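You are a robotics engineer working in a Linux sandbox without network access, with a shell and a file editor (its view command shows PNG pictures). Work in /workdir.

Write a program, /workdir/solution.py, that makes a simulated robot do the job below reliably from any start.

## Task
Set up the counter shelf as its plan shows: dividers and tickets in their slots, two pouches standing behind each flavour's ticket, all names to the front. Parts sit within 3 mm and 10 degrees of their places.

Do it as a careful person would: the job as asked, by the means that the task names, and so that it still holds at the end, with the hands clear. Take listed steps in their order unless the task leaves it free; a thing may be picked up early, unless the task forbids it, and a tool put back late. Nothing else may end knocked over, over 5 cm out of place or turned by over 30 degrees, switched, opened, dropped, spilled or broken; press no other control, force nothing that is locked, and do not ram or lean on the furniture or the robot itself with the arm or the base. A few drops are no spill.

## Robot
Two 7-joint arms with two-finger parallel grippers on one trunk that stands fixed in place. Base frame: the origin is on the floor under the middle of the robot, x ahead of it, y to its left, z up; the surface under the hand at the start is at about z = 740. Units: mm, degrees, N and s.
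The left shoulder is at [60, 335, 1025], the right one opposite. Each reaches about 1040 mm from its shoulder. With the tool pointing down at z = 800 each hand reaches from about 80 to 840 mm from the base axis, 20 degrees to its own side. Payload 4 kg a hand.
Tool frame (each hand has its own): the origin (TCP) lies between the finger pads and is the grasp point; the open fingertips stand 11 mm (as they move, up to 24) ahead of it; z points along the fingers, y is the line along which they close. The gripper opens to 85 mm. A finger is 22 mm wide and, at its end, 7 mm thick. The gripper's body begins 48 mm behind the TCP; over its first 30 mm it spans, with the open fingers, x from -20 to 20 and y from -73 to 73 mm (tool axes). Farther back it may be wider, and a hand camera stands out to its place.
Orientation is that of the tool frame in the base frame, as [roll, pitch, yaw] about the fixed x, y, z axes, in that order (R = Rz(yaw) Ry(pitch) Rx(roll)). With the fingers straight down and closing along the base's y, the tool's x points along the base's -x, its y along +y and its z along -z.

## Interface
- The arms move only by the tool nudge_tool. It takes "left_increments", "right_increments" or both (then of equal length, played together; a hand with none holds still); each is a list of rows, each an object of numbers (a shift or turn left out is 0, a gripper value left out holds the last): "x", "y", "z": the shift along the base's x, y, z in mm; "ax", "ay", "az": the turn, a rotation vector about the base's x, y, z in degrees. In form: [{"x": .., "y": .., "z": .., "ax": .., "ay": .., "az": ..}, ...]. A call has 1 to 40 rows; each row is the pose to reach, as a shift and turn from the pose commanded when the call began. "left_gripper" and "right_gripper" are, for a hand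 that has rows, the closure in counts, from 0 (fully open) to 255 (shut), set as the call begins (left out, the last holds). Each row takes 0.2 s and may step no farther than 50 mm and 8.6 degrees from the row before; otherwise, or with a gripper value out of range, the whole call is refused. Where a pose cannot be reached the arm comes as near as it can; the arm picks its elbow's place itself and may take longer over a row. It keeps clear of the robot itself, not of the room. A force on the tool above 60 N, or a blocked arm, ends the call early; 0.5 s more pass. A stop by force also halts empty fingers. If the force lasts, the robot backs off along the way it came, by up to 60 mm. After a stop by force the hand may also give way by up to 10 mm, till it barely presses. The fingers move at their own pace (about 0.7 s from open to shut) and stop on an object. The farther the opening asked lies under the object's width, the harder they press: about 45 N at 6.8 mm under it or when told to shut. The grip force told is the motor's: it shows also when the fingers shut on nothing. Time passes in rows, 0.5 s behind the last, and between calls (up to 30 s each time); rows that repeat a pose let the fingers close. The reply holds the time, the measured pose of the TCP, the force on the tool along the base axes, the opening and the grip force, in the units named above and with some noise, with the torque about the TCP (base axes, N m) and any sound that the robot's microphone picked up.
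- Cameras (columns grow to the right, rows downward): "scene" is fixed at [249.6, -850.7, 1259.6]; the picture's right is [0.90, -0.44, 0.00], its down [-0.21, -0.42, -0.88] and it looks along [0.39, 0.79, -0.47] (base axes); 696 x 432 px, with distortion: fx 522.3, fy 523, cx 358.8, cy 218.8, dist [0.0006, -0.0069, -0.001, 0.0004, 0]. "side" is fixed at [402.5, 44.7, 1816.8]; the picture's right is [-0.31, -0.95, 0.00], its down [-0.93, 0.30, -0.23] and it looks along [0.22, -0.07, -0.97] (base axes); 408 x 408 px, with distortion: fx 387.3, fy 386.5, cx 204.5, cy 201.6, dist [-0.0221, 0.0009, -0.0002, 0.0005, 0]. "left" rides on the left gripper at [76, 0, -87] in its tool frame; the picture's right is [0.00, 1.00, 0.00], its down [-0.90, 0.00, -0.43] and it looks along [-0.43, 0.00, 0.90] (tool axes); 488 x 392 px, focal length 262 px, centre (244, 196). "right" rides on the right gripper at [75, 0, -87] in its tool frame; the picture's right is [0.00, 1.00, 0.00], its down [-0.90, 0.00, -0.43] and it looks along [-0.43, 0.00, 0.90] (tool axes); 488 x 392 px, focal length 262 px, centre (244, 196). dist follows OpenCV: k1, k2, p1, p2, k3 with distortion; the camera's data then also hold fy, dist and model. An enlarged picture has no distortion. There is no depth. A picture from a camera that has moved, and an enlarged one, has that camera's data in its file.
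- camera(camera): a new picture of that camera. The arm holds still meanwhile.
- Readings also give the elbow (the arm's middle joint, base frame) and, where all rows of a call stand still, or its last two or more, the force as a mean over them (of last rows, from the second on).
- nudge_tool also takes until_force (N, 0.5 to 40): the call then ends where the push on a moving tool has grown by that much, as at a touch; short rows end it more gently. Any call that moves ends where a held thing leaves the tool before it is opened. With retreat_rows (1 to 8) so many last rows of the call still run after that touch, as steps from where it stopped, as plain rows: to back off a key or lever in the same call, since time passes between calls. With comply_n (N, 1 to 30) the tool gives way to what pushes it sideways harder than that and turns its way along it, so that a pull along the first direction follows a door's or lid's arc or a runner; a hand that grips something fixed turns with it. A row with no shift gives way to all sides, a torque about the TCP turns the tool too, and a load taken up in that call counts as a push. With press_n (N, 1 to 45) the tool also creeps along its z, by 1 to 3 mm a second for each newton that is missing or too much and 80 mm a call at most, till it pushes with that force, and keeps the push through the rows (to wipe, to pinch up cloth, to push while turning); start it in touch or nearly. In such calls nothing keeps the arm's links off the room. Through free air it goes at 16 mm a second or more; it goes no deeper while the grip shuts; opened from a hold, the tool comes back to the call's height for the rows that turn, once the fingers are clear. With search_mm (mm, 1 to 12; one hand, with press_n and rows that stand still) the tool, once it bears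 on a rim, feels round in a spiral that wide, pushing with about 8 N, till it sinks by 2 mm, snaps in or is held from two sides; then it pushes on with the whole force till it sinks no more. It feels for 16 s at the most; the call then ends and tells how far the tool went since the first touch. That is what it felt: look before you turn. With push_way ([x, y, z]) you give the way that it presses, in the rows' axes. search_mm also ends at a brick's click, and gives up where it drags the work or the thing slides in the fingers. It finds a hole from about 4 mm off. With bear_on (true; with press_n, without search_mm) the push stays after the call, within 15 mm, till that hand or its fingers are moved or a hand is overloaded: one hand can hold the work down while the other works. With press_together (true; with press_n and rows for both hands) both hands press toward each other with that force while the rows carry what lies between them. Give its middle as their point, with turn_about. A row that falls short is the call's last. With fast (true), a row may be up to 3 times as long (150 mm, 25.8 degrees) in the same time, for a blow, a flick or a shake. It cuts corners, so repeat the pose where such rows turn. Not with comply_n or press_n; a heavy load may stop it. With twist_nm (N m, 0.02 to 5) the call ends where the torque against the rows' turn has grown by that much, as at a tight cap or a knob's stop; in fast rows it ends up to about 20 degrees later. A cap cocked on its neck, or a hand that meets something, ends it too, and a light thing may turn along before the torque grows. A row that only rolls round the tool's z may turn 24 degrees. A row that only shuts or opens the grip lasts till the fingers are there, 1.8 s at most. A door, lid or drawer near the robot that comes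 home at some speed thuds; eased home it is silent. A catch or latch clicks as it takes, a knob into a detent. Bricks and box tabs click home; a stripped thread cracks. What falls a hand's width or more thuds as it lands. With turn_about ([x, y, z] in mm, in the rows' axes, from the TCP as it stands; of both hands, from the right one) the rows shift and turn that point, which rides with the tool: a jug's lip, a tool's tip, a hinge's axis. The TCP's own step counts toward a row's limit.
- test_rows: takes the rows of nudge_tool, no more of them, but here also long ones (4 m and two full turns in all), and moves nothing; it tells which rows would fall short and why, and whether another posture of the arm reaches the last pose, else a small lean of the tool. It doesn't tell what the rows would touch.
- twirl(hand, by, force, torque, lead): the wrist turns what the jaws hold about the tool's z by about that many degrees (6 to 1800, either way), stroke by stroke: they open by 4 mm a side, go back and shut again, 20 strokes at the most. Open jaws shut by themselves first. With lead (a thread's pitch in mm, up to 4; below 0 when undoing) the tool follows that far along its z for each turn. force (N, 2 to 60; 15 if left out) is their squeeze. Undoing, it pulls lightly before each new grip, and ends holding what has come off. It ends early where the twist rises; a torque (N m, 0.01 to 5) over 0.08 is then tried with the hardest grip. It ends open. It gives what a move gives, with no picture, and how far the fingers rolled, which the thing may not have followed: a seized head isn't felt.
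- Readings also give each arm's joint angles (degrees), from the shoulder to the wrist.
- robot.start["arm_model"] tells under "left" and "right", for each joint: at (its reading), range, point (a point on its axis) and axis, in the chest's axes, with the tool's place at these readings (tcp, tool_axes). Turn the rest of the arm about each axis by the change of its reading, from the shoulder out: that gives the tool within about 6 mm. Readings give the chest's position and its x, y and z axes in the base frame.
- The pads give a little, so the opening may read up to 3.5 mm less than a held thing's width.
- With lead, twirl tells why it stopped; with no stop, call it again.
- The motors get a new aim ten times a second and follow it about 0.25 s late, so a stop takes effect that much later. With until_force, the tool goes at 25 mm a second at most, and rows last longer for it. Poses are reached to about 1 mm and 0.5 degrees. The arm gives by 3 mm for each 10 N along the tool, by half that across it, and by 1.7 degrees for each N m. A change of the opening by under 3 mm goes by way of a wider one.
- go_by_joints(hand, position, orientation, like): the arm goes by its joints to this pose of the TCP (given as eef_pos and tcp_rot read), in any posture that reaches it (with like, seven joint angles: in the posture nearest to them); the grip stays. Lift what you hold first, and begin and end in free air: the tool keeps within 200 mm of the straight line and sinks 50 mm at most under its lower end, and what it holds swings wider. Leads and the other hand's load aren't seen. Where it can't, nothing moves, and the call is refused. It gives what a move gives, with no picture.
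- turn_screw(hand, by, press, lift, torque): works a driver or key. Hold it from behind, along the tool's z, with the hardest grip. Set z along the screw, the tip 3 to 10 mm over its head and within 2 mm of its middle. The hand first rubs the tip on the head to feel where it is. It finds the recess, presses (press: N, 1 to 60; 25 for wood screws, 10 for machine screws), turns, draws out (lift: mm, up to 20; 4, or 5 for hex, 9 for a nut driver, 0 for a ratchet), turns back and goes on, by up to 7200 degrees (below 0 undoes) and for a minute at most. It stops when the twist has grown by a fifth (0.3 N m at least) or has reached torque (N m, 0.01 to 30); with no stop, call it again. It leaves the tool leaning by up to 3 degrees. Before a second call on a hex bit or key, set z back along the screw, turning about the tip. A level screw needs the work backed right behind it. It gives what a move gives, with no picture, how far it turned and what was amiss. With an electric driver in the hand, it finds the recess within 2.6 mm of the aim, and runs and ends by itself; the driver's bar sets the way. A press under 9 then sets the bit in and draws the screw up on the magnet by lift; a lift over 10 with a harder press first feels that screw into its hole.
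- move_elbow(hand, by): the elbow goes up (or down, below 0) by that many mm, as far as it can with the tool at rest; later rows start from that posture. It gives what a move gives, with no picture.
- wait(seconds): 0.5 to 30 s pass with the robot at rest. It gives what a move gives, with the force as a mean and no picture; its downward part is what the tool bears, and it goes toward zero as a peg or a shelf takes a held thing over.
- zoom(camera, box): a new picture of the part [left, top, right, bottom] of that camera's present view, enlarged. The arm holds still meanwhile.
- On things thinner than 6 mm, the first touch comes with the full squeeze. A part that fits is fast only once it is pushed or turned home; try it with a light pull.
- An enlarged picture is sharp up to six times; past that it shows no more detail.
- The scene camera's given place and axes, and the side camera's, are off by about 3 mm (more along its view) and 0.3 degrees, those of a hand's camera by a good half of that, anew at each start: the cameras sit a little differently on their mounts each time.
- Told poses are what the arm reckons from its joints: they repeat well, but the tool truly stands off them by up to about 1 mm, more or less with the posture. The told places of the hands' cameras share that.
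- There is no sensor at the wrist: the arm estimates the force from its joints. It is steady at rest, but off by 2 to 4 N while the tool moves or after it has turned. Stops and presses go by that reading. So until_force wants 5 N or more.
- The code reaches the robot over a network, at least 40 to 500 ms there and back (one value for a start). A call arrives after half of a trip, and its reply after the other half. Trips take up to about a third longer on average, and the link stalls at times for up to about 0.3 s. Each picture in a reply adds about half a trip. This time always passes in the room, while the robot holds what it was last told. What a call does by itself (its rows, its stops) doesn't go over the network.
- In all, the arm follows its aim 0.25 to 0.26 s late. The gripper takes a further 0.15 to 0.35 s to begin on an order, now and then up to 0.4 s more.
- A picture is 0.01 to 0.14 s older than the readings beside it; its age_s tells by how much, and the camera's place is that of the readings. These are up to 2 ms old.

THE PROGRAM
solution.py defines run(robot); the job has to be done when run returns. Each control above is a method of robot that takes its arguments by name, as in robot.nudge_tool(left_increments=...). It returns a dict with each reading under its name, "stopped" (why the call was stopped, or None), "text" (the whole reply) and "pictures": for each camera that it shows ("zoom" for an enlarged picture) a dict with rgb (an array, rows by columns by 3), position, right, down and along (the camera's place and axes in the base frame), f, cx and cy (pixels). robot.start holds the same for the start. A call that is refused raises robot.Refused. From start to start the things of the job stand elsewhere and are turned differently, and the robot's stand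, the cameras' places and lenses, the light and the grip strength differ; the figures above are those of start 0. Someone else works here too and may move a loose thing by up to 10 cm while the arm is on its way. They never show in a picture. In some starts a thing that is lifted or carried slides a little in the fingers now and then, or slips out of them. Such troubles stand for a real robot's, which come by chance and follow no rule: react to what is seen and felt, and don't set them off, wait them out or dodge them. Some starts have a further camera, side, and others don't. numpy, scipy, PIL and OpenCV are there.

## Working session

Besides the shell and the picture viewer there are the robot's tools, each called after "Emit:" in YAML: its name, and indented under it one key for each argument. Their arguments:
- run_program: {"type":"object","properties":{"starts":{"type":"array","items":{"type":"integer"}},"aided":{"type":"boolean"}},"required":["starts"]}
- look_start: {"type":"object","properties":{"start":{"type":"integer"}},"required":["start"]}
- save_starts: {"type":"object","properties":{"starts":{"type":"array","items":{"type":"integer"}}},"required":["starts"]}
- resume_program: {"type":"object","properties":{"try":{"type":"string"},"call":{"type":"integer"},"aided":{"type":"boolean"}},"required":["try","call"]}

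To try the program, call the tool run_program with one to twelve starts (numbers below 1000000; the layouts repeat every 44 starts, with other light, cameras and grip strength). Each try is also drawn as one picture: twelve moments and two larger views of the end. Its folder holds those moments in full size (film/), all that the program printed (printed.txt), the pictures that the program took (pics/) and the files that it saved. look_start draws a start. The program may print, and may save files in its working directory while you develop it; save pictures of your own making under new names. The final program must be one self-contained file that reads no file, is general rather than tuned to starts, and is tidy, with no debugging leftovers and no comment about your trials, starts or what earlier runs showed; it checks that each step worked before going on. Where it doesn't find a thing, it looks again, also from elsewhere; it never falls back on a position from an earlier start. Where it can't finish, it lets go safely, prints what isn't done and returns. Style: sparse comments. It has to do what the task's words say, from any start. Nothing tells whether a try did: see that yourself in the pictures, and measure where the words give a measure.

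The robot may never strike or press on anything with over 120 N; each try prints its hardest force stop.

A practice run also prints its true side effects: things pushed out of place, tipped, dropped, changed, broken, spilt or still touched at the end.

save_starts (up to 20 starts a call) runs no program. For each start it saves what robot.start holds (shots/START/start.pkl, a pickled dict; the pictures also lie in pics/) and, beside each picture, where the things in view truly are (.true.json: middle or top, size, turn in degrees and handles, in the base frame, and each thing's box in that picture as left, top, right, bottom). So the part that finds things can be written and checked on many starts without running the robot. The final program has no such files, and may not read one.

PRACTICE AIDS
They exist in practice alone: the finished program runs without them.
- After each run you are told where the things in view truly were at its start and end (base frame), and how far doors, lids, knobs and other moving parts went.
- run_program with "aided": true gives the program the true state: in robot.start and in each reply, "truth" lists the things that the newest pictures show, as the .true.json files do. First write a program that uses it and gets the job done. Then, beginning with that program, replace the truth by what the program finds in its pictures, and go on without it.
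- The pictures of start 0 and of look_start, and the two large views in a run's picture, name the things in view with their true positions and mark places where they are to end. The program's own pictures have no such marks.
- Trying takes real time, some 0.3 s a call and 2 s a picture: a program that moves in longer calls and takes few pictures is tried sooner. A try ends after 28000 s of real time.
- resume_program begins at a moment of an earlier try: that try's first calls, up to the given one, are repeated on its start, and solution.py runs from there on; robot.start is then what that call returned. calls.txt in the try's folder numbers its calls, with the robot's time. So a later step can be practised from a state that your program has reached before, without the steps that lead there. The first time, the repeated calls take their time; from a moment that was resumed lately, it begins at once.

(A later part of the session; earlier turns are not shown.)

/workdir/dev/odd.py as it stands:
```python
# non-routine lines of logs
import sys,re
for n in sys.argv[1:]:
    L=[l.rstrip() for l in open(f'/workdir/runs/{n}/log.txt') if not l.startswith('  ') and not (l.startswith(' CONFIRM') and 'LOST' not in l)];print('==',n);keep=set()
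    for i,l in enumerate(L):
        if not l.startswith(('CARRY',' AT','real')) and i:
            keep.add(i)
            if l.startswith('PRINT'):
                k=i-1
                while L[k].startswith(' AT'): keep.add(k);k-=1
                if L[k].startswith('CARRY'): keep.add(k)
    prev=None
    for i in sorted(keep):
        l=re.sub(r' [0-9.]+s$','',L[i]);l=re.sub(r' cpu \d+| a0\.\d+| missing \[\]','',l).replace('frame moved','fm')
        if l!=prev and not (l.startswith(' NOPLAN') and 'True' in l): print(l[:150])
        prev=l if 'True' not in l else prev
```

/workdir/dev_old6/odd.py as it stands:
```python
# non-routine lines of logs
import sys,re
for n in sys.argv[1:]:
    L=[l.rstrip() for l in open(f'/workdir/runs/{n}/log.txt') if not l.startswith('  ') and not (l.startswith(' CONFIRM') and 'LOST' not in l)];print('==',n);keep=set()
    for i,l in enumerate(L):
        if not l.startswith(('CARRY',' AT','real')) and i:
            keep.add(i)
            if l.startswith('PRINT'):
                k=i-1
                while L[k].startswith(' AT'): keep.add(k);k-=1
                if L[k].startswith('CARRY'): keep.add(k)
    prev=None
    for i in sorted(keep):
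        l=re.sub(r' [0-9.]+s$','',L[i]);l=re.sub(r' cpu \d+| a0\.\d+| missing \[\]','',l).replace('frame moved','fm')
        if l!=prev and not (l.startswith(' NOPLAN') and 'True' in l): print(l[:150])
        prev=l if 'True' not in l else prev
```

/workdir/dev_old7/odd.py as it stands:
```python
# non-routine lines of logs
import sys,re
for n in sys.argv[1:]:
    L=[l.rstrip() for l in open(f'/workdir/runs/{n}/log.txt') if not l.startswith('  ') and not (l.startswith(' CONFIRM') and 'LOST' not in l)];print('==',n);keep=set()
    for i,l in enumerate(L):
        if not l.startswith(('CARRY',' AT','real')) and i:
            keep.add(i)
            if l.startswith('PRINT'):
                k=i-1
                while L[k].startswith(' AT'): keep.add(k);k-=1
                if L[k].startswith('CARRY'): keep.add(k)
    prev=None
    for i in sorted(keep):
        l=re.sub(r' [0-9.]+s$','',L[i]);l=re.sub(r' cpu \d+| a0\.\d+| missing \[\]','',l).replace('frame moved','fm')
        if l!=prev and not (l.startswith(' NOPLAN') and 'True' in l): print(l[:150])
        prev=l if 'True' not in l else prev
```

```bash
cd /workdir/dev; python3 odd.py 019_start24 | cut -c1-170 | tail -n +32 | head -80; cat p5_counter.py
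```

```text
SURVEY 408-446 t1727 fm 0.3 missing [ratlami pouch]
CARRY aloo ticket r w3 [0 0 -100] to [-135 -56 32] $0.8
 AT 446 [-127.4 -56.6 33.3] up [1 23 -97] ERR [7.6 1.4 1.3] y-90 t7/167 e0.57 c-0.42 o0.8
PRINT the aloo ticket needs another grasp
 CONFIRM 448+2 aloo ticket LOST [-135 -58 32] y-90 t7 e0.44 c-0.48 o0.2
SURVEY 450-488 t1893 fm 0.1 missing [aloo ticket, ratlami pouch]
 FIND 490+24 aloo pouch [-381.4 -119.5 15.8] up [0 -99 -14] ERR [0.6 -0.5 0.8] y-86 t98/98 e0.70 c0.61 a1.43 o0.1
 FIND 490+24 gathiya pouch [-271.6 -120.1 16.1] up [0 99 -14] ERR [-0.6 -1.1 2.1] y87 t100/98 e0.66 c0.78 a1.69 o0.1
 FIND 490+24 pudina pouch [-376.8 -1.1 56.3] ERR [0.2 -0.1 0.3] y96 t0/0 e0.70 c0.58 o0.1
 FIND 490+24 gathiya pouch [9 -243.4 52.2] ERR [1 0.6 0.2] y-106 t0/0 e0.67 c0.46 a1.20 o0.1
 FIND 490+24 pudina pouch [383.2 -131 13.7] up [0 -99 -14] ERR [2.2 0 -1.3] y-91 t97/98 e0.73 c0.35 a1.45 o0.1
 FIND 490+24 aloo ticket [-135.3 -57.7 31.6] up [-2 12 99] ERR [-0.3 0.3 -0.4] y-90 t7/7 e0.50 c0.03 a1.36 o0.1
SURVEY 488-526 t2039 fm 0.3 missing [ratlami pouch]
CARRY aloo ticket l w3 [0 0 -100] to [-135 -56 32] $0.9
 AT 526 [-135.3 -57.8 31.8] up [-2 15 99] ERR [-0.3 0.2 -0.2] y-90 t7/9 e0.48 c-0.38 o0.1
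PRINT left hand: row 3: FORCE
SURVEY 530-568 t2232 fm 0.3 missing [aloo ticket, ratlami pouch]
 FIND 570+24 aloo pouch [-381.3 -119.5 15.8] up [0 -99 -14] ERR [0.7 -0.5 0.8] y-86 t98/98 e0.71 c0.63 a1.45 o0.1
 FIND 570+24 gathiya pouch [-271.6 -120 16.1] up [0 99 -14] ERR [-0.6 -1 2.1] y87 t100/98 e0.65 c0.78 a1.71 o0.1
 FIND 570+24 pudina pouch [-376.7 -1.4 56.3] ERR [0.3 -0.4 0.3] y96 t0/0 e0.68 c0.57 o0.1
 FIND 570+24 ratlami pouch [-121.9 -41.6 50.3] up [1 89 46] ERR [-0.9 0.4 -0.7] y-90 t62/63 e0.74 c0.63 a2.27 o0.2
 FIND 570+24 gathiya pouch [8.1 -243.5 52.2] ERR [0.1 0.5 0.2] y-106 t0/0 e0.69 c0.47 a1.19 o0.1
 FIND 570+24 pudina pouch [382.5 -130 13.7] up [0 -99 -14] ERR [1.5 1 -1.3] y-91 t97/98 e0.72 c0.33 a1.44 o0.1
SURVEY 568-606 t2382 fm 0.2 missing [aloo ticket]
 FIND 620+24 aloo ticket [-135.1 -57.5 31.9] up [0 12 99] ERR [-0.1 0.5 -0.1] y-90 t7/7 e0.90 c0.76 a1.36 o0.1
SURVEY 618-644 t2498 fm 0.3
REFUSED go_by_joints it found no way there; nothing moved
SURVEY 800-814 t3254 fm 0.4
VERDICT worst 2.1 OK


# ---------------------------------------------------------------- the counter

SLIDING = (10, 10, 0.01, 0.01, 0.01, 10)
SLOTTED = (0.3, 0.3, 0.01, 0.01, 0.01, 0.3)
TUMBLING = (8, 8, 5, 10, 10, 10)
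CAMERA_PLAY = (1.5, 1.5, 1.5, 0.3, 0.3, 0.3)
HELD_FAST = {Plate: (0.7, 0.4, 0.7, 0.3, 0.7, 0.3), Pouch: (2, 0.7, 1, 1, 3, 2)}
SLIPPED = {Plate: (8, 0.4, 8, 0.5, 12, 0.5), Pouch: (8, 0.7, 8, 3, 12, 5)}
FRAME_IN_SHADE = Boxes.spanning(*FRAME_WALLS, (-183, 183, -64, -63, 0, SHELF_Z), (-183, -182, -64, 64, 0, SHELF_Z),
                                (182, 183, -64, 64, 0, SHELF_Z)).grown(2)
PLAN_COLUMNS = (-160, -95, -32, 31)


class Sighting(namedtuple('Sighting', 'pose edges colour area oddness')):
    """A fitted pose, how well edges and colours bear it out, and the share of the skin in view."""

    @property
    def looks(self):
        return self.edges + max(self.colour, -0.1) / 2

    @property
    def merit(self):
        return self.looks - self.oddness

    @property
    def credible(self):
        return self.merit > 0.55 and self.area > 0.08

    @property
    def promise(self):
        """The merit in a search, where a sliver may fit by chance."""
        return self.merit - np.interp(self.area, (0, 0.1, 0.5), (1, 0.3, 0))


class Counter:
    """What is known of the things on the table; a pose of None means not found."""

    def __init__(self):
        self.rng = np.random.default_rng(0)
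        self.table = self.front = None
        tray = tray_shape()
        self.card = Thing('plan', Fixture('white', [(-210, 210, 0, 2, 0, 297)]))
        self.frame, self.rack = Thing('frame', frame_shape()), Thing('rack', rack_shape())
        self.fixtures = [self.frame, self.rack, Thing('tray', tray), Thing('tray', tray)]
        self.shapes = {'divider': Divider()}
        for flavour, design in FLAVOURS.items():
            self.shapes[f'{flavour} ticket'] = Ticket(design.ticket)
            self.shapes[f'{flavour} pouch'] = Pouch(design)
        self.order = list(FLAVOURS)
        self.loose = [Thing(name, self.shapes[name]) for name, _ in self.layout()]

    def layout(self):
        rows = list(zip(ROW_X, self.order))
        return ([('divider', shift(x, DIVIDER_Y, SHELF_Z) @ turn('z', 90)) for x in DIVIDER_X]
                + [(f'{flavour} ticket', shift(x, TICKET_Y, SHELF_Z)) for x, flavour in rows]
                + [(f'{flavour} pouch', shift(x, y, SHELF_Z))
                   for y in (BACK_CELL_Y, FRONT_CELL_Y) for x, flavour in rows])

    def places(self):
        return [Thing(name, self.shapes[name], self.frame.pose @ pose) for name, pose in self.layout()]

    def empty_places(self):
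        return [place for place in self.places() if not any(thing.fills(place) for thing in self.loose)]

    def unplaced(self):
        """The things that are found, but not in a place of theirs."""
        places = self.places()
        return [thing for thing in self.loose if thing.pose is not None and not any(map(thing.fills, places))]

    def in_the_way(self, boxes, without=None):
        return [thing for thing in self.known(without)
                if thing in self.loose and thing.boxes().gap(boxes) < 0]

    def in_frame(self):
        """The things in or on the frame, highest first."""
        room = Boxes.spanning((-180, 180, -66, 61, SHELF_Z, 150)).at(self.frame.pose)
        return sorted(self.in_the_way(room), key=lambda thing: -thing.middle()[2])

    def known(self, without=None):
        return [thing for thing in self.fixtures + self.loose
                if thing.pose is not None and thing is not without]

    def missing(self):
        return [thing for thing in self.fixtures + self.loose if thing.pose is None]

    def boxes(self, without=None):
        return sum((thing.boxes() for thing in self.known(without)), Boxes())

    def obstacles(self, without=None):
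        depth, length, _ = self.table.halves[0]
        wall = Boxes.spanning((-length - 200, -length - 30, -500, 2 * depth, -100, 1000)).at(self.front)
        return self.boxes(without) + self.card.boxes().grown(8) + wall + self.table

    def floor(self, point):
        """The height of the flat surface under a point."""
        for fixture in self.fixtures:
            half = fixture.shape.boxes.halves[0]
            if fixture.pose is not None and (abs(apply(inv(fixture.pose), point)) < half)[:2].all():
                return TABLE_Z + 2 * half[2]
        return TABLE_Z

    def settled(self, shape, pose):
        """The nearest pose in which the shape rests flat on what is under it."""
        up = max((pose[:3, :3] @ stance[2, :3] for stance in shape.stances), key=lambda way: way[2])
        middle = apply(pose, shape.middle)
        levelled = motion(np.r_[middle, unit(np.cross(up, UP)) * angle(up, UP)]) @ shift(*-middle) @ pose
        return shape.resting(levelled, self.floor(middle))

    def find_table(self, views):
        """Finds the table, the middle of its front edge and the plan card that stands on it."""
        grid = np.moveaxis(np.mgrid[0:1500:8, -1200:1200:8, TABLE_Z:TABLE_Z + 1][..., 0], 0, -1)
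        wooden = np.zeros(grid.shape[:2], np.uint8)
        for view in views:
            pixels = view.project(grid)[0]
            wooden |= view.contains(pixels) & (likeness(view.sample(pixels)).argmax(-1) == INK['wood'])
        points = grid[cv2.morphologyEx(wooden, cv2.MORPH_OPEN, np.ones((7, 7))) > 0]
        if len(points) < 3000:
            return False
        (x0, y0, _), (x1, y1, _) = np.percentile(points, (0.3, 99.7), axis=0)
        self.table = Boxes.spanning((x0, x1, y0, y1, TABLE_Z - 30, TABLE_Z))
        self.front = shift(x0, (y0 + y1) / 2, TABLE_Z) @ turn('z', -90)
        fits = [fit_outline(views, self.card.shape, self.front @ shift(x, y, 5) @ turn('x', -30),
                            Boxes(), (40, 40, 0.5, 0.2, 0.2, 5), reaches=(25, 15, 8, 4, 2))
                for x in range(-100, 101, 50) for y in range(500, 751, 40)]
        best = max(fits, key=lambda fit: fit.support)
        self.card.pose = best.pose
        return best.support > 0.4

    def read_plan(self, views):
        """Reads the order of the flavours from the colours of the plan's columns."""
        patch = np.array([(x, 0, z) for x in (-10, 0, 10) for z in (42, 69, 245, 255)])
        bands = [INK[design.band] for design in FLAVOURS.values()]
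        votes = np.zeros((len(PLAN_COLUMNS), len(COLOURS)))
        for view, (column, x) in itertools.product(views, enumerate(PLAN_COLUMNS)):
            points = apply(self.card.pose, patch + (x, 0, 0))
            inks = likeness(view.sample(view.project(points)[0])).argmax(-1)
            np.add.at(votes[column], inks, view.sees(points, Boxes()))
        self.order = [list(FLAVOURS)[k] for k in linear_sum_assignment(-votes[:, bands])[1]]

    def fit_shelf(self, view, freedom, stride, axes=None, without=None):
        """Fits the frame together with the plates that are seated in it."""
        frame, shelf, unplaced = self.frame, copy.copy(self.frame.shape), self.unplaced()
        outlines = [thing.outline(frame.pose) for thing in self.known(without)
                    if thing is frame or isinstance(thing.shape, Plate) and thing not in unplaced]
        shelf.outline = Outline(*map(np.concatenate, zip(*outlines)))
        return fit_widely([view], shelf, frame.pose, self.boxes(frame).grown(-0.2), freedom, stride, axes)

    def move_frame(self, pose):
        """Gives the frame a new pose; what is in it moves along."""
        move = pose @ inv(self.frame.pose)
        for thing in [*self.in_frame(), self.frame]:
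            thing.pose = move @ thing.pose

    def refit_frame(self, views):
        fits = [self.fit_shelf(view, SLIDING, 6) for view in views]
        steps = [step_between(np.eye(4), inv(self.frame.pose) @ fit.pose) for fit in fits if fit.support > 0.35]
        if steps:
            self.move_frame(self.frame.pose @ motion(np.mean(steps, 0)))

    def anchor(self, arm, view, without=None):
        """Takes the error of the arm's pose out of its view, as far as the frame shows it."""
        view.pose = inv(arm.error) @ view.pose
        height = view.eye[2] - TABLE_Z
        fit = self.fit_shelf(view, CAMERA_PLAY, max(3, height / 100), view.pose, without)
        if fit.count > max(60, 0.3 * height) and fit.support > 0.38:
            arm.correct(self.frame.pose @ inv(fit.pose))
        view.pose = arm.error @ view.pose
        return view

    def seats(self, shape):
        """The places in the rack and the frame that are made for a shape."""
        seats = [] if self.rack.pose is None else [self.rack.pose @ slot for slot in shape.slots]
        return seats + [place.pose for place in self.places() if place.shape is shape]

    def fit_flat(self, shape, start, views, cover):
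        """Fits a shape as resting flat; a slot of the frame leaves a plate hardly any play."""
        rest = self.settled(shape, start)
        for place, flip in itertools.product(self.places(), shape.flips):
            if place.shape is shape and shape.distance(rest, place.pose @ flip) < 5:
                return fit_outline(views, shape, place.pose @ flip, cover, SLOTTED, reaches=(2.5, 1.5))
        return fit_outline(views, shape, rest, cover, SLIDING, reaches=(5, 2.5, 1.5))

    def fit(self, shape, start, views, cover):
        """Fits a shape's outline, as resting flat unless the views speak against that."""
        if shape.hollow:
            return fit_outline(views, shape, start, cover, SLIDING)
        flats = []
        if shape.distance(self.settled(shape, start), start) < 1:
            flats.append(self.fit_flat(shape, start, views, cover))
            if not 0.25 < flats[0].support < 0.8:
                return flats[0]
        free = fit_outline(views, shape, start, cover, TUMBLING, reaches=(8, 6, 4, 2.5, 1.5, 1.5))
        if not flats or shape.distance(flats[0].pose, free.pose) > 4:
            flats.append(self.fit_flat(shape, free.pose, views, cover))
        flat = max(flats, key=lambda fit: fit.support)
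        favour = np.interp(shape.distance(flat.pose, free.pose), (3, 12), (1.2, 1.08))
        return flat if favour * flat.support >= free.support else free

    def oddness(self, thing, pose):
        """How much speaks against a pose before looking: that it floats, pierces or balances."""
        shape, middle = thing.shape, apply(pose, thing.shape.middle)
        if shape.hollow:
            return 0.0
        flat = shape.distance(pose, self.settled(shape, pose)) < 1
        boxes, give = shape.boxes.at(pose), 5 if isinstance(shape, Pouch) else 1.5
        for offset in (inv(seat) @ pose for seat in self.seats(shape)):
            aside = abs(apply(offset, shape.middle) - shape.middle)[:2]
            if abs(offset[1, 1]) > 0.97 and (aside < (25, 6)).all() and abs(shape.lowest(offset)) < 3:
                pierces = bool(self.in_the_way(boxes.grown(1 - give), thing))
                return 0.1 * (np.trace(offset) < 3.8) + 0.05 * (not flat) + 0.7 * pierces
        steady = flat and (isinstance(shape, Pouch) or abs(pose[2, 1]) > 0.9)
        gap = min(boxes.gap(self.boxes(thing) + self.table + self.card.boxes()), middle[2] - self.floor(middle))
        return 0.1 + 0.1 * (not steady) + np.interp(gap, (-give - 10, -give, 4, 8), (0.9, 0, 0, 0.3))

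    def judge(self, thing, start, evidences):
        shape, cover, views = thing.shape, self.boxes(thing), [evidence.view for evidence in evidences]
        fit = self.fit(shape, start, views, cover)
        oriented = shape.oriented(fit.pose, views, cover)
        if oriented is not fit.pose:
            fit = self.fit(shape, oriented, views, cover)
        sums = np.zeros(2)
        for evidence in evidences:
            seen = evidence.view.sees(apply(fit.pose, shape.skin.points), cover)
            if seen.any():
                sums += evidence.score(Skin(*(part[seen] for part in shape.skin)), fit.pose[None])[:, 0]
        refutations = sum(shape.distance(fit.pose, pose) < 10 for pose in thing.refuted)
        return Sighting(fit.pose, fit.support, sums[0] / (sums[1] + 1), sums[1] / shape.skin.areas.sum(),
                        self.oddness(thing, fit.pose) + 0.08 * refutations)

    def explain(self, evidences, things):
        for evidence, thing in itertools.product(evidences, things):
            if thing is self.card:
                evidence.add(thing.boxes().grown(4))
            elif thing.pose is not None:
                evidence.add(thing.boxes(), [thing.shape.colour] if thing.shape.hollow else COLOURS)
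                if thing is self.frame:
                    evidence.add(FRAME_IN_SHADE.at(thing.pose), ('black', 'soot', 'brown'))

    def evidences(self, views, things=()):
        evidences = [Evidence(view, self.table) for view in views]
        self.explain(evidences, [self.card, *things])
        return evidences

    def guesses(self, thing, evidences):
        shape, views = thing.shape, [evidence.view for evidence in evidences]
        starts = search(shape, evidences, self.rng)
        if not shape.hollow:
            return starts + thing.former + self.seats(shape)
        starts = [start @ turn('z', yaw) for start in starts[:2] for yaw in (0, 90, 180, 270)]
        return [fit_widely(views, shape, start, self.boxes(thing), (20, 20, 0.01, 0.01, 0.01, 10),
                           14, rounds=4).pose for start in starts if start[0, 1] > 0.7]

    def find(self, things, evidences, seated=False):
        """Gives poses to those of the things that have none, the clearest first, and poorer ones in later searches."""
        while lost := {thing.shape: thing for thing in things if thing.pose is None}:
            sightings = [(self.judge(thing, start, evidences), shape) for shape, thing in lost.items()
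                         for start in (self.seats(shape) if seated else self.guesses(thing, evidences))]
            sightings.sort(key=lambda pair: -pair[0].promise)
            least = 0.7 if seated else 0
            found = False
            for sighting, shape in sightings:
                thing = next((thing for thing in things if thing.shape is shape and thing.pose is None), None)
                if (thing and sighting.promise > max(least, 0.55 - 0.07 * min(thing.searches, 3))
                        and not (seated and sighting.oddness > 0.07)
                        and self.judge(thing, sighting.pose, evidences).merit > sighting.merit - 0.12):
                    thing.pose, found, least = sighting.pose, True, max(least, 0.7)
                    self.explain(evidences, [thing])
            if seated or not found:
                return

    def confirm(self, things, evidences, tolerance):
        """Updates the poses that are off by more than the tolerance, and forgets those not borne out."""
        for thing in [thing for thing in things if thing.pose is not None]:
            sighting = self.judge(thing, thing.pose, evidences)
            if sighting.area > 0.12 and sighting.looks < np.clip(0.25 + sighting.oddness, 0.35, 0.65):
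                thing.forget()
            elif sighting.credible and thing.shape.distance(sighting.pose, thing.pose) > tolerance:
                thing.pose = sighting.pose
        self.explain(evidences, things)

    def take_stock(self, views, tolerance, searching=False):
        evidences = self.evidences(views, [self.frame])
        self.confirm(self.fixtures[1:], evidences, tolerance)
        if searching:
            self.find(self.fixtures, evidences)
        self.confirm(self.loose, evidences, tolerance)
        if searching:
            self.find(self.loose, evidences, seated=True)
            for kind in (Pouch, Plate):
                self.find([thing for thing in self.loose if isinstance(thing.shape, kind)], evidences)
            for thing in self.missing():
                thing.searches += 1

    def sight(self, thing, views):
        """The thing where it was taken to be, unless it shows better nearby, or clearly better elsewhere."""
        evidences = self.evidences(views, self.known(thing))
        nearby = fit_widely(views, thing.shape, thing.pose, self.boxes(thing), SLIDING, 6, rounds=2)
        starts = [thing.pose, nearby.pose, *self.guesses(thing, evidences)]
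        sightings = [self.judge(thing, start, evidences) for start in starts]
        sightings[2:] = [other for other in sightings[2:] if other.credible and other.area > sightings[0].area / 2]
        merits = np.array([sighting.merit for sighting in sightings])
        merits[:2] += 0.2, 0.17
        return sightings[merits.argmax()]

    def close_views(self, thing, arm):
        return [self.anchor(hand, hand.camera.look(thing.surroundings(margin)), thing)
                for hand, margin in ((arm, 30), (arm.other, 50))]

    def look_at(self, thing, arm):
        """Measures a resting thing with the hand close by; forgets its pose if it isn't there."""
        sighting = self.sight(thing, self.close_views(thing, arm))
        if sighting.looks < 0.3:
            thing.forget(refuted=True)
            raise Setback(f"the {thing.name} isn't where it was")
        thing.pose = sighting.pose

    def look_at_load(self, arm):
        """Measures how the load sits in the fingers."""
        thing = arm.load
        kind = Pouch if isinstance(thing.shape, Pouch) else Plate
        thing.pose = arm.pose @ inv(arm.grasp.tool)
        views = self.close_views(thing, arm)
        tool, hold, cover = arm.pose, inv(arm.grasp.tool), self.boxes(thing)
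        pads = tool @ shift(z=fingertip(arm.width) - 8)
        firm = fit_outline(views, thing.shape, tool @ hold, cover, HELD_FAST[kind], pads, (4, 2.5, 1.5, 1.5))
        slips = [fit_outline(views, thing.shape, pads @ shift(z=z) @ turn('y', tilt) @ inv(pads) @ tool @ hold,
                             cover, SLIPPED[kind], pads, (8, 6, 4, 2.5, 1.5, 1.5))
                 for z in (0, 7) for tilt in (0, -12, 12)]
        slipped = max(slips, key=lambda fit: fit.support)
        best = slipped if slipped.support > firm.support + 0.08 else firm
        thing.pose, arm.grasp = best.pose, arm.grasp._replace(tool=inv(best.pose) @ tool)
```

```bash
cd /workdir/dev; cat p2_shapes.py
```

```text
# ---------------------------------------------------------------- models of the things

Design = namedtuple('Design', 'ticket band front back disc fullness lean twist')
FLAVOURS = {
    'aloo sev': Design('blue', 'blue', 'beige', 'beige', 'yellow', 1.05, 1.0, -0.9),
    'ratlami sev': Design('orange', 'orange', 'sky', 'sky', 'gold', 1.13, -1.2, 0.8),
    'gathiya': Design('pink', 'pink', 'sage', 'sage', 'gold', 1.1, 1.5, -2.7),
    'pudina mix': Design('soot', 'black', 'brown', 'beige', 'green', 0.88, 0.0, -0.9),
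}

# Mean and spread of log brightness, redness and yellowness, in pictures balanced on the table.
COLOURS = {
#COLOURS
}
GROUNDS = ('wood', 'slate', 'steel', 'walnut')
# The share of each lighting and its change of tint; shade takes on the colour of the ground.
LIGHTINGS = ((1, 0, 0, 0), (0.12, -0.45, -0.06, -0.05), (0.3, -0.5, 0, 0),
             (0.25, -0.25, 0.055, 0.05), (0.25, -0.4, 0.11, 0.1))
INK = {name: index for index, name in enumerate(COLOURS)}

ROW_X = (-135, -45, 45, 135)
DIVIDER_X = (-90, 0, 90)
DIVIDER_Y, TICKET_Y = 9.0, -56.0
BACK_CELL_Y, FRONT_CELL_Y = 28.0, -20.0
TABLE_Z, SHELF_Z = 740.0, 14.0
POUCH_HEIGHT = 104.5
FRAME_WALLS = ((-183, 183, 61, 64, 2.5, 74.5), (-183, -180, -45, 63.5, 2.5, 47.7), (180, 183, -45, 63.5, 2.5, 47.7))

Grasp = namedtuple('Grasp', 'tool width opening cost shallow')
Outline = namedtuple('Outline', 'points tangents normals beyond inks shading')
Skin = namedtuple('Skin', 'points normals areas inks')


def fingertip(width):
    """How far the fingertips stand ahead of the TCP at an opening."""
    return np.sqrt(57 ** 2 - (width / 2 - 6) ** 2) - 32.7


@functools.cache
def hand_boxes(width, margin=0):
    half, tip = width / 2, fingertip(width)
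    crank = (0, 56 + 0.3 * half - 0.0037 * half ** 2, -62 - 0.6 * half)
    finger = Boxes.spanning((-11, 11, 0, 7, -38, 0), (-8, 8, 7, 13.5, -38, -6),
                            (-15, 15, 0, 13, -47, -34), (-13, 13, 13, 31, -52, -39))
    finger = (finger.at(shift(0, half, tip)) + bar((0, half + 7, tip - 46), (0, 13, -73), 19, 6)
              + bar((0, half + 25, tip - 46), crank, 14, 6) + bar(crank, (0, 31, -80), 6, 6))
    body = Boxes.spanning((-38, 38, -17, 17, -90, -52), (-20, 20, -42, 42, -95, -62),
                          (-39, 39, -39, 39, -250, -90), (-57, -32, -22, 22, -122, -74),
                          (60, 100, -17, 17, -117, -74), (35, 80, -48, 48, -170, -130),
                          (-48, 48, -48, 48, -355, -250))
    return finger + finger.at(turn('z', 180)) + body.grown(margin)


def grasps_at(tips, closing, approach, width, opening, cost, shallow=False):
    """Both grasps that end with the fingertips either side of a point; a shallow one feels for the floor."""
    found = []
    for y in (np.array(closing, float), -np.array(closing, float)):
        tool = shift(*(tips - fingertip(width) * approach))
        tool[:3, :3] = np.c_[np.cross(y, approach), y, approach]
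        found.append(Grasp(tool, width, opening, cost, shallow))
    return found


def slanted(axis, degrees):
    return -turn(axis, degrees)[:3, 2]


def loft(rings):
    """The faces of a solid, from its counter-clockwise sections, lowest first."""
    rings = np.asarray(rings, float)
    faces = [rings[0][::-1], rings[-1]]
    for low, high in zip(rings, rings[1:]):
        faces += [np.array([low[k - 1], low[k], high[k], high[k - 1]]) for k in range(len(low))]
    return faces


def block(x0, x1, y0, y1, z0, z1):
    return loft([[(x0, y0, z), (x1, y0, z), (x1, y1, z), (x0, y1, z)] for z in (z0, z1)])


def area_vector(face):
    return np.cross(face, np.roll(face, -1, 0)).sum(0) / 2


def spaced(length, spacing):
    count = max(1, round(length / spacing))
    return (np.arange(count) + 0.5) / count


class Shape:
    """What is known of a kind of thing: its boxes, outline, coloured skin and grasps."""
    spacing, hollow, slots, flips = 3.0, False, (), ()
    twins = stances = (np.eye(4),)

    def __init__(self, spans, solids=None, prints=()):
        self.boxes = Boxes.spanning(*spans)
        corners = self.boxes.corners().reshape(-1, 3)
        self.middle = (corners.min(0) + corners.max(0)) / 2
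        solids = solids or [block(*span) for span in spans]
        self.vertices = np.unique(np.vstack([face for solid in solids for face in solid]), axis=0)
        self.outline = self.sample_edges(solids, prints)
        self.skin = self.sample_faces([face for solid in solids for face in solid])

    def ink(self, point, normal):
        raise NotImplementedError

    def oriented(self, pose, views, cover):
        return pose

    def lowest(self, poses):
        return (poses[..., 2, :3] @ self.vertices.T).min(-1) + poses[..., 2, 3]

    def resting(self, pose, floor=TABLE_Z):
        return shift(z=floor - self.lowest(pose)) @ pose

    def distance(self, a, b):
        """How far any corner lies apart in two poses."""
        return min(norm(apply(a, self.vertices) - apply(b @ twin, self.vertices), axis=1).max()
                   for twin in self.twins)

    def sample_edges(self, solids, prints):
        edges = [(a, b, normal, -normal) for a, b, normal in prints]
        for solid in solids:
            sides = {(tuple(a), tuple(b)): unit(area_vector(face))
                     for face in solid for a, b in zip(np.roll(face, 1, 0), face)}
            edges += [(np.array(a), np.array(b), sides[a, b], sides[b, a]) for a, b in sides]
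        rows = []
        for a, b, normal, beyond in edges:
            tangent = unit(b - a)
            inward = np.cross(normal, tangent)
            for point in a + np.outer(spaced(norm(b - a), self.spacing), b - a):
                rows.append((point, tangent, normal, beyond, INK[self.ink(point + inward, normal)], 0))
        return Outline(*map(np.array, zip(*rows)))

    def sample_faces(self, faces):
        rows = []
        for face in faces:
            for k in range(len(face) // 2 - 1):
                a, b, c, d = quad = face[[k, k + 1, -k - 2, -k - 1]]
                area = area_vector(quad)
                cells = list(itertools.product(spaced(norm(b - a), 2 * self.spacing),
                                               spaced(norm(c - b), 2 * self.spacing)))
                for u, v in cells if norm(area) > len(cells) * self.spacing ** 2 / 2 else ():
                    point = (a + u * (b - a)) * (1 - v) + (d + u * (c - d)) * v
                    rows.append((point, unit(area), norm(area) / len(cells),
                                 INK[self.ink(point, unit(area))]))
        return Skin(*map(np.array, zip(*rows)))


class Fixture(Shape):
    spacing, hollow = 5.0, True

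    def __init__(self, colour, spans, solids=None):
        self.colour = colour
        super().__init__(spans, solids)
        self.vertices = self.boxes.corners()[0]

    def ink(self, point, normal):
        return self.colour


def frame_shape():
    spans = list(FRAME_WALLS)
    for x in ROW_X:
        spans.append((x - 34, x + 34, TICKET_Y - 5.5, TICKET_Y + 5.5, SHELF_Z, 25.8))
        spans += [(x - 34, x + 34, y - 1.9, y + 1.9, SHELF_Z, 21.5) for y in (-44, 4, 52)]
    for x in DIVIDER_X:
        spans += [(x - 5.3, x + 5.3, *ends, SHELF_Z, 27.8) for ends in ((-46, -26.8), (43.3, 61))]
    frame = Fixture('slate', [(-183, 183, -64, 64, 0, SHELF_Z), *spans],
                    [block(*span) for span in [(-182.1, 182.1, -63.8, 63, 2.5, 13.4), *spans]])
    tops = frame.outline.normals[:, 2] > 0.5
    frame.outline.beyond[tops], frame.outline.shading[:] = -UP, np.where(tops, 1, -1)
    return frame


def tray_shape():
    spans = [(-110, 110, -125, 125, 0, 4)]
    spans += [(x - 2.5, x + 2.5, -120, 120, 4, 10) for x in (-107, 107)]
    spans += [(-105, 105, y - 2.5, y + 2.5, 4, 10) for y in (-122, 122)]
    rings = [[(-x, -y, z), (x, -y, z), (x, y, z), (-x, y, z)]
             for x, y, z in ((106, 121, 0), (110, 125, 10))]
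    return Fixture('steel', spans, [loft(rings)])


def rack_shape():
    spans = [(-160, 160, -55, 55, 0, 8)]
    spans += [(x - 5, x + 5, -30, 30, 8, 16) for x in (-36, 0, 36)]
    spans += [(x - 22, x + 22, y - 5, y + 5, 8, 16) for x in (-115, 115) for y in (-24, 24)]
    return Fixture('walnut', spans, [block(*spans[0])])


class Plate(Shape):
    """A divider or a ticket; slots are its places in the rack."""
    spacing, leeway, seating_depth, seating_force = 2.0, 2.7, 3, 10
    press_points = ((0, 0, 18), (-18, 0, 18), (18, 0, 18))
    ON_EDGE = [turn('y', roll) for roll in (0, 90, 180, 270)]
    flips = [shift(z=18) @ turn('yz', angles) @ shift(z=-18)
             for angles in itertools.product((0, 180), repeat=2)]
    stances = [turn('x', 90), turn('x', -90), *ON_EDGE]
    footings = [(stances[0], 1.5), (stances[1], 1.5), (ON_EDGE[0], 4), (ON_EDGE[2], 4)]

    def __init__(self, length, prints=()):
        super().__init__([(-length / 2, length / 2, -1.5, 1.5, 0, 36)], prints=prints)
        self.grasps = []
        for x in (0, length / 2 - 14, 14 - length / 2):
            for lean in range(-170, 181, 10):
                approach = slanted('y', lean)
                tips = (x, 0, 18) - approach * (1 + 8 * abs(approach[0] * approach[2]))
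                if x * approach[0] <= 1 and (x or abs(approach[0]) < 0.8):
                    self.grasps += grasps_at(tips, (0, 1, 0), approach, 3, 20,
                                             1.5 * bool(x) + min((lean / 25) ** 2, 2.5))
            for lean, side in itertools.product((0, 20, 35, 50, 60, 70), (1, -1)):
                if x or not lean:
                    self.add_span((x, 0, 18), (0, 0, 1), 36, side, lean * np.sign(x) * side)

    def add_span(self, point, closing, width, side, lean):
        """A grasp by two edges, for a plate that lies on the given side."""
        approach = motion(np.r_[0, 0, 0, lean * np.array(closing)])[:3, 1] * side
        tips = np.add(point, (0, side * (0.9 - 11 * np.sin(np.radians(abs(lean)))), 0))
        for slack, cost in ((14, 2), (6, 4)):
            self.grasps += grasps_at(tips, closing, approach, width, width + slack, cost, shallow=True)


class Divider(Plate):
    twins = Plate.flips
    slots = [shift(x, 0, 8) @ turn('z', 90) for x in (-36, 0, 36)]

    def __init__(self):
        super().__init__(102)

    def ink(self, point, normal):
        return 'white'


class Ticket(Plate):
    slots = [shift(x, y, 8) for x in (-115, 115) for y in (-24, 24)]
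    PLAIN, LABEL, NAME = (np.array(list(itertools.product(xs, [-1.5], zs))) for xs, zs in (
        ((-25, -23, -21, 21, 23, 25), (15, 17, 19)), (range(-10, 11, 2), (15, 17, 19)),
        (range(-16, 17, 2), (27, 28, 29, 30))))

    def __init__(self, colour):
        self.colour = colour
        label = np.array([(-15, -1.5, 11), (15, -1.5, 11), (15, -1.5, 22.5), (-15, -1.5, 22.5)])
        super().__init__(60, [(a, b, np.array([0, -1.0, 0])) for a, b in zip(np.roll(label, 1, 0), label)])
        self.skin.areas[(self.skin.normals[:, 1] < -0.5) & (abs(self.skin.points[:, 2] - 28) < 4)] = 0
        self.skin.areas[self.skin.inks == INK['yellow']] *= 2
        for lean, side in itertools.product(range(-70, 71, 14), (1, -1)):
            self.add_span((0, 0, 18 - lean / 7), (1, 0, 0), 60, side, lean * side)

    def ink(self, point, normal):
        on_label = normal[1] < -0.5 and abs(point[0]) < 15 and 11 < point[2] < 22.5
        return 'yellow' if on_label else self.colour

    def print_shown(self, pose, view, cover):
        """Above 0 where the view shows the price label and the name as this pose has them."""
        patches = [apply(pose, patch) for patch in (self.PLAIN, self.LABEL, self.NAME)]
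        plain, label, name = (patch[view.sees(patch, cover)] for patch in patches)
        frontal = -unit(view.eye - pose[:3, 3]) @ pose[:3, 1]
        score = 0.0
        for patch, mixture in ((label, (0, 1, -1)), (name, (0, 1, 0))):
            if min(len(plain), len(patch)) > 7 and frontal > 0.2:
                ground, ink = (np.log(view.sample(view.project(points)[0]) + 12).mean(0) @ mixture
                               for points in (plain, patch))
                score += frontal * np.clip(ink - ground - 0.17, -0.2, 0.2)
        return score

    def oriented(self, pose, views, cover):
        """Of the four poses with this outline, the one that its print bears out."""
        scores = [sum(self.print_shown(pose @ flip, view, cover) for view in views) for flip in self.flips]
        return pose @ self.flips[np.argmax(scores)] if max(scores) > scores[0] + 0.06 else pose


class Pouch(Shape):
    leeway, seating_depth, seating_force = 1.9, 1.5, 7
    press_points = ((0, 0, 38), (0, 0, 22), (0, 0, 55))
    stances = (np.eye(4), turn('x', 98), turn('x', -98))
    footings = [(stance, 1.5) for stance in stances]
    LEVELS = (0, 15, 32, 50, 66, 80, 92, POUCH_HEIGHT)
    HALF_WIDTHS = (28.3, 27.7, 28, 29.2, 30.8, 32.4, 33.7, 34)
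    HALF_DEPTHS = (13.8, 14, 13.5, 11.5, 8.5, 4.5, 0.6, 0.3)

    def __init__(self, design):
        self.design = design
        rings = []
        for z, half in zip(self.LEVELS, self.HALF_WIDTHS):
            xs = np.array([-half, -19.5, 0, 19.5, half])
            rings.append([self.surface(x * -side, z, side) for side in (-1, 1) for x in xs])
        across = np.array([-27, -19.5, 0, 19.5, 27])
        around = np.linspace(0, 2 * np.pi, 25)
        lines = [(1, [(-x, 80.5) for x in across]), (-1, [(x, 70) for x in across]),
                 (-1, [(x, 58) for x in across]),
                 (-1, np.c_[23 * np.cos(around), 34 + 21 * np.sin(around)])]
        prints = []
        for side, line in lines:
            points = [self.surface(x, z, side) for x, z in line]
            prints += [(a, b, unit(np.array([(a[0] + b[0]) / 100, side, 0.1])))
                       for a, b in zip(points, points[1:])]
        super().__init__([(-30, 30, -14, 14, 0, 45), (-31.5, 31.5, -11.5, 11.5, 45, 66),
                          (-33, 33, -7.5, 7.5, 66, 84), (-34, 34, -2.5, 2.5, 84, POUCH_HEIGHT)],
                         [loft(rings)], prints)
        self.grasps = []
        for lean in range(-50, 51, 10):
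            approach = slanted('y', lean)
            self.grasps += grasps_at((0, 0, 96) + 5 * approach, (0, 1, 0), approach, 6, 30, 6)
        for lean in range(-80, 81, 5):
            approach = slanted('x', lean)
            height, depth, width = (np.interp(abs(lean), (30, 70), ends)
                                    for ends in ((85, 52), (9, 3), (68, 64.4)))
            self.grasps += grasps_at((0, 0, height) + depth * approach, (1, 0, 0), approach,
                                     width, width + 11, (lean / 60) ** 2)
        for lean, (height, width) in itertools.product(range(-140, 141, 20), ((22, 58), (45, 61), (72, 66))):
            approach = slanted('x', lean)
            if (POUCH_HEIGHT * (abs(lean) < 90) - height) * -approach[2] < 45:
                self.grasps += grasps_at((0, 0, height) + 4 * approach, (1, 0, 0), approach,
                                         width, width + 7, 4)

    def surface(self, x, z, side):
        half = np.interp(z, self.LEVELS, self.HALF_WIDTHS)
        shoulder = np.interp(z, (0, 40), (0.93, 0.7))
        depth = np.interp(z, self.LEVELS, self.HALF_DEPTHS) * np.interp(z, (0, 45), (1, self.design.fullness))
        bulge = max(0.3, depth * np.interp(abs(x), (0, 19.5, half), (1, shoulder, 0)))
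        warp = (self.design.lean + self.design.twist * x / 34) * (z / POUCH_HEIGHT) ** 3
        return np.array([x, side * bulge + warp, z])

    def ink(self, point, normal):
        x, _, z = point
        if normal[1] > 0:
            return self.design.band if z > 80.5 else self.design.back
        if np.hypot(x / 23, (z - 34) / 21) < 1:
            return self.design.disc
        if 58 < z < 70:
            return self.design.back
        return self.design.band if z > 49 else self.design.front


class Pads(Shape):
    """The grey sides of the open finger pads, in the tool's frame."""
    spacing = 1.3
    INNER, OUTER, HEEL, TIP = 44.15, 49.45, -26.3, 8.7

    def __init__(self):
        prints = []
        for y0, y1 in ((self.INNER, self.OUTER), (-self.OUTER, -self.INNER)):
            strip = np.array([(11, y0, self.HEEL), (11, y1, self.HEEL),
                              (11, y1, self.TIP), (11, y0, self.TIP)])
            prints += [(a, b, np.array([1.0, 0, 0])) for a, b in zip(np.roll(strip, 1, 0), strip)]
        self.outline = self.sample_edges((), prints)

    def ink(self, point, normal):
        return 'pad'


class Thing:
    def __init__(self, name, shape, pose=None):
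        self.name, self.shape, self.pose = name, shape, pose
        self.former, self.refuted = [], []
        self.hemmed_in, self.touch_ups, self.searches, self.drags = False, 0, 0, 0

    def forget(self, refuted=False):
        if self.pose is not None:
            self.refuted += [self.pose] * refuted
            self.former, self.pose = [self.pose], None

    def boxes(self):
        return self.shape.boxes.at(self.pose)

    def middle(self):
        return apply(self.pose, self.shape.middle)

    def fills(self, place):
        middle, leeway = shift(*self.shape.middle), min(self.shape.leeway + 0.3 * self.touch_ups, 3)
        return (self.shape is place.shape and self.pose is not None and
                any(near(self.pose @ twin @ middle, place.pose @ middle, leeway, 7) for twin in self.shape.twins))

    def outline(self, axes):
        pose = inv(axes) @ self.pose
        points, *ways, inks, shading = self.shape.outline
        return Outline(apply(pose, points), *(way @ pose[:3, :3].T for way in ways), inks, shading)

    def presses(self):
        """Ways to set the shut fingertips on its top, as grasps of no width."""
        back, found = inv(self.pose), []
        for point, cost in zip(apply(shift(z=200) @ self.pose, self.shape.press_points), (0, 2, 2)):
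            top = point - UP * self.boxes().hit(point, -UP[None])
            for lean, yaw in itertools.product((0, 20, 35), (-45, 0, 45, 90)):
                axes = back @ turn('zy', (yaw, -lean))
                found += grasps_at(apply(back, top + UP * lean / 7), axes[:3, 1], -axes[:3, 2], 0, 0, cost + lean / 15)
        return found

    def surroundings(self, mm):
        return self.boxes().grown(mm).corners().reshape(-1, 3)
```

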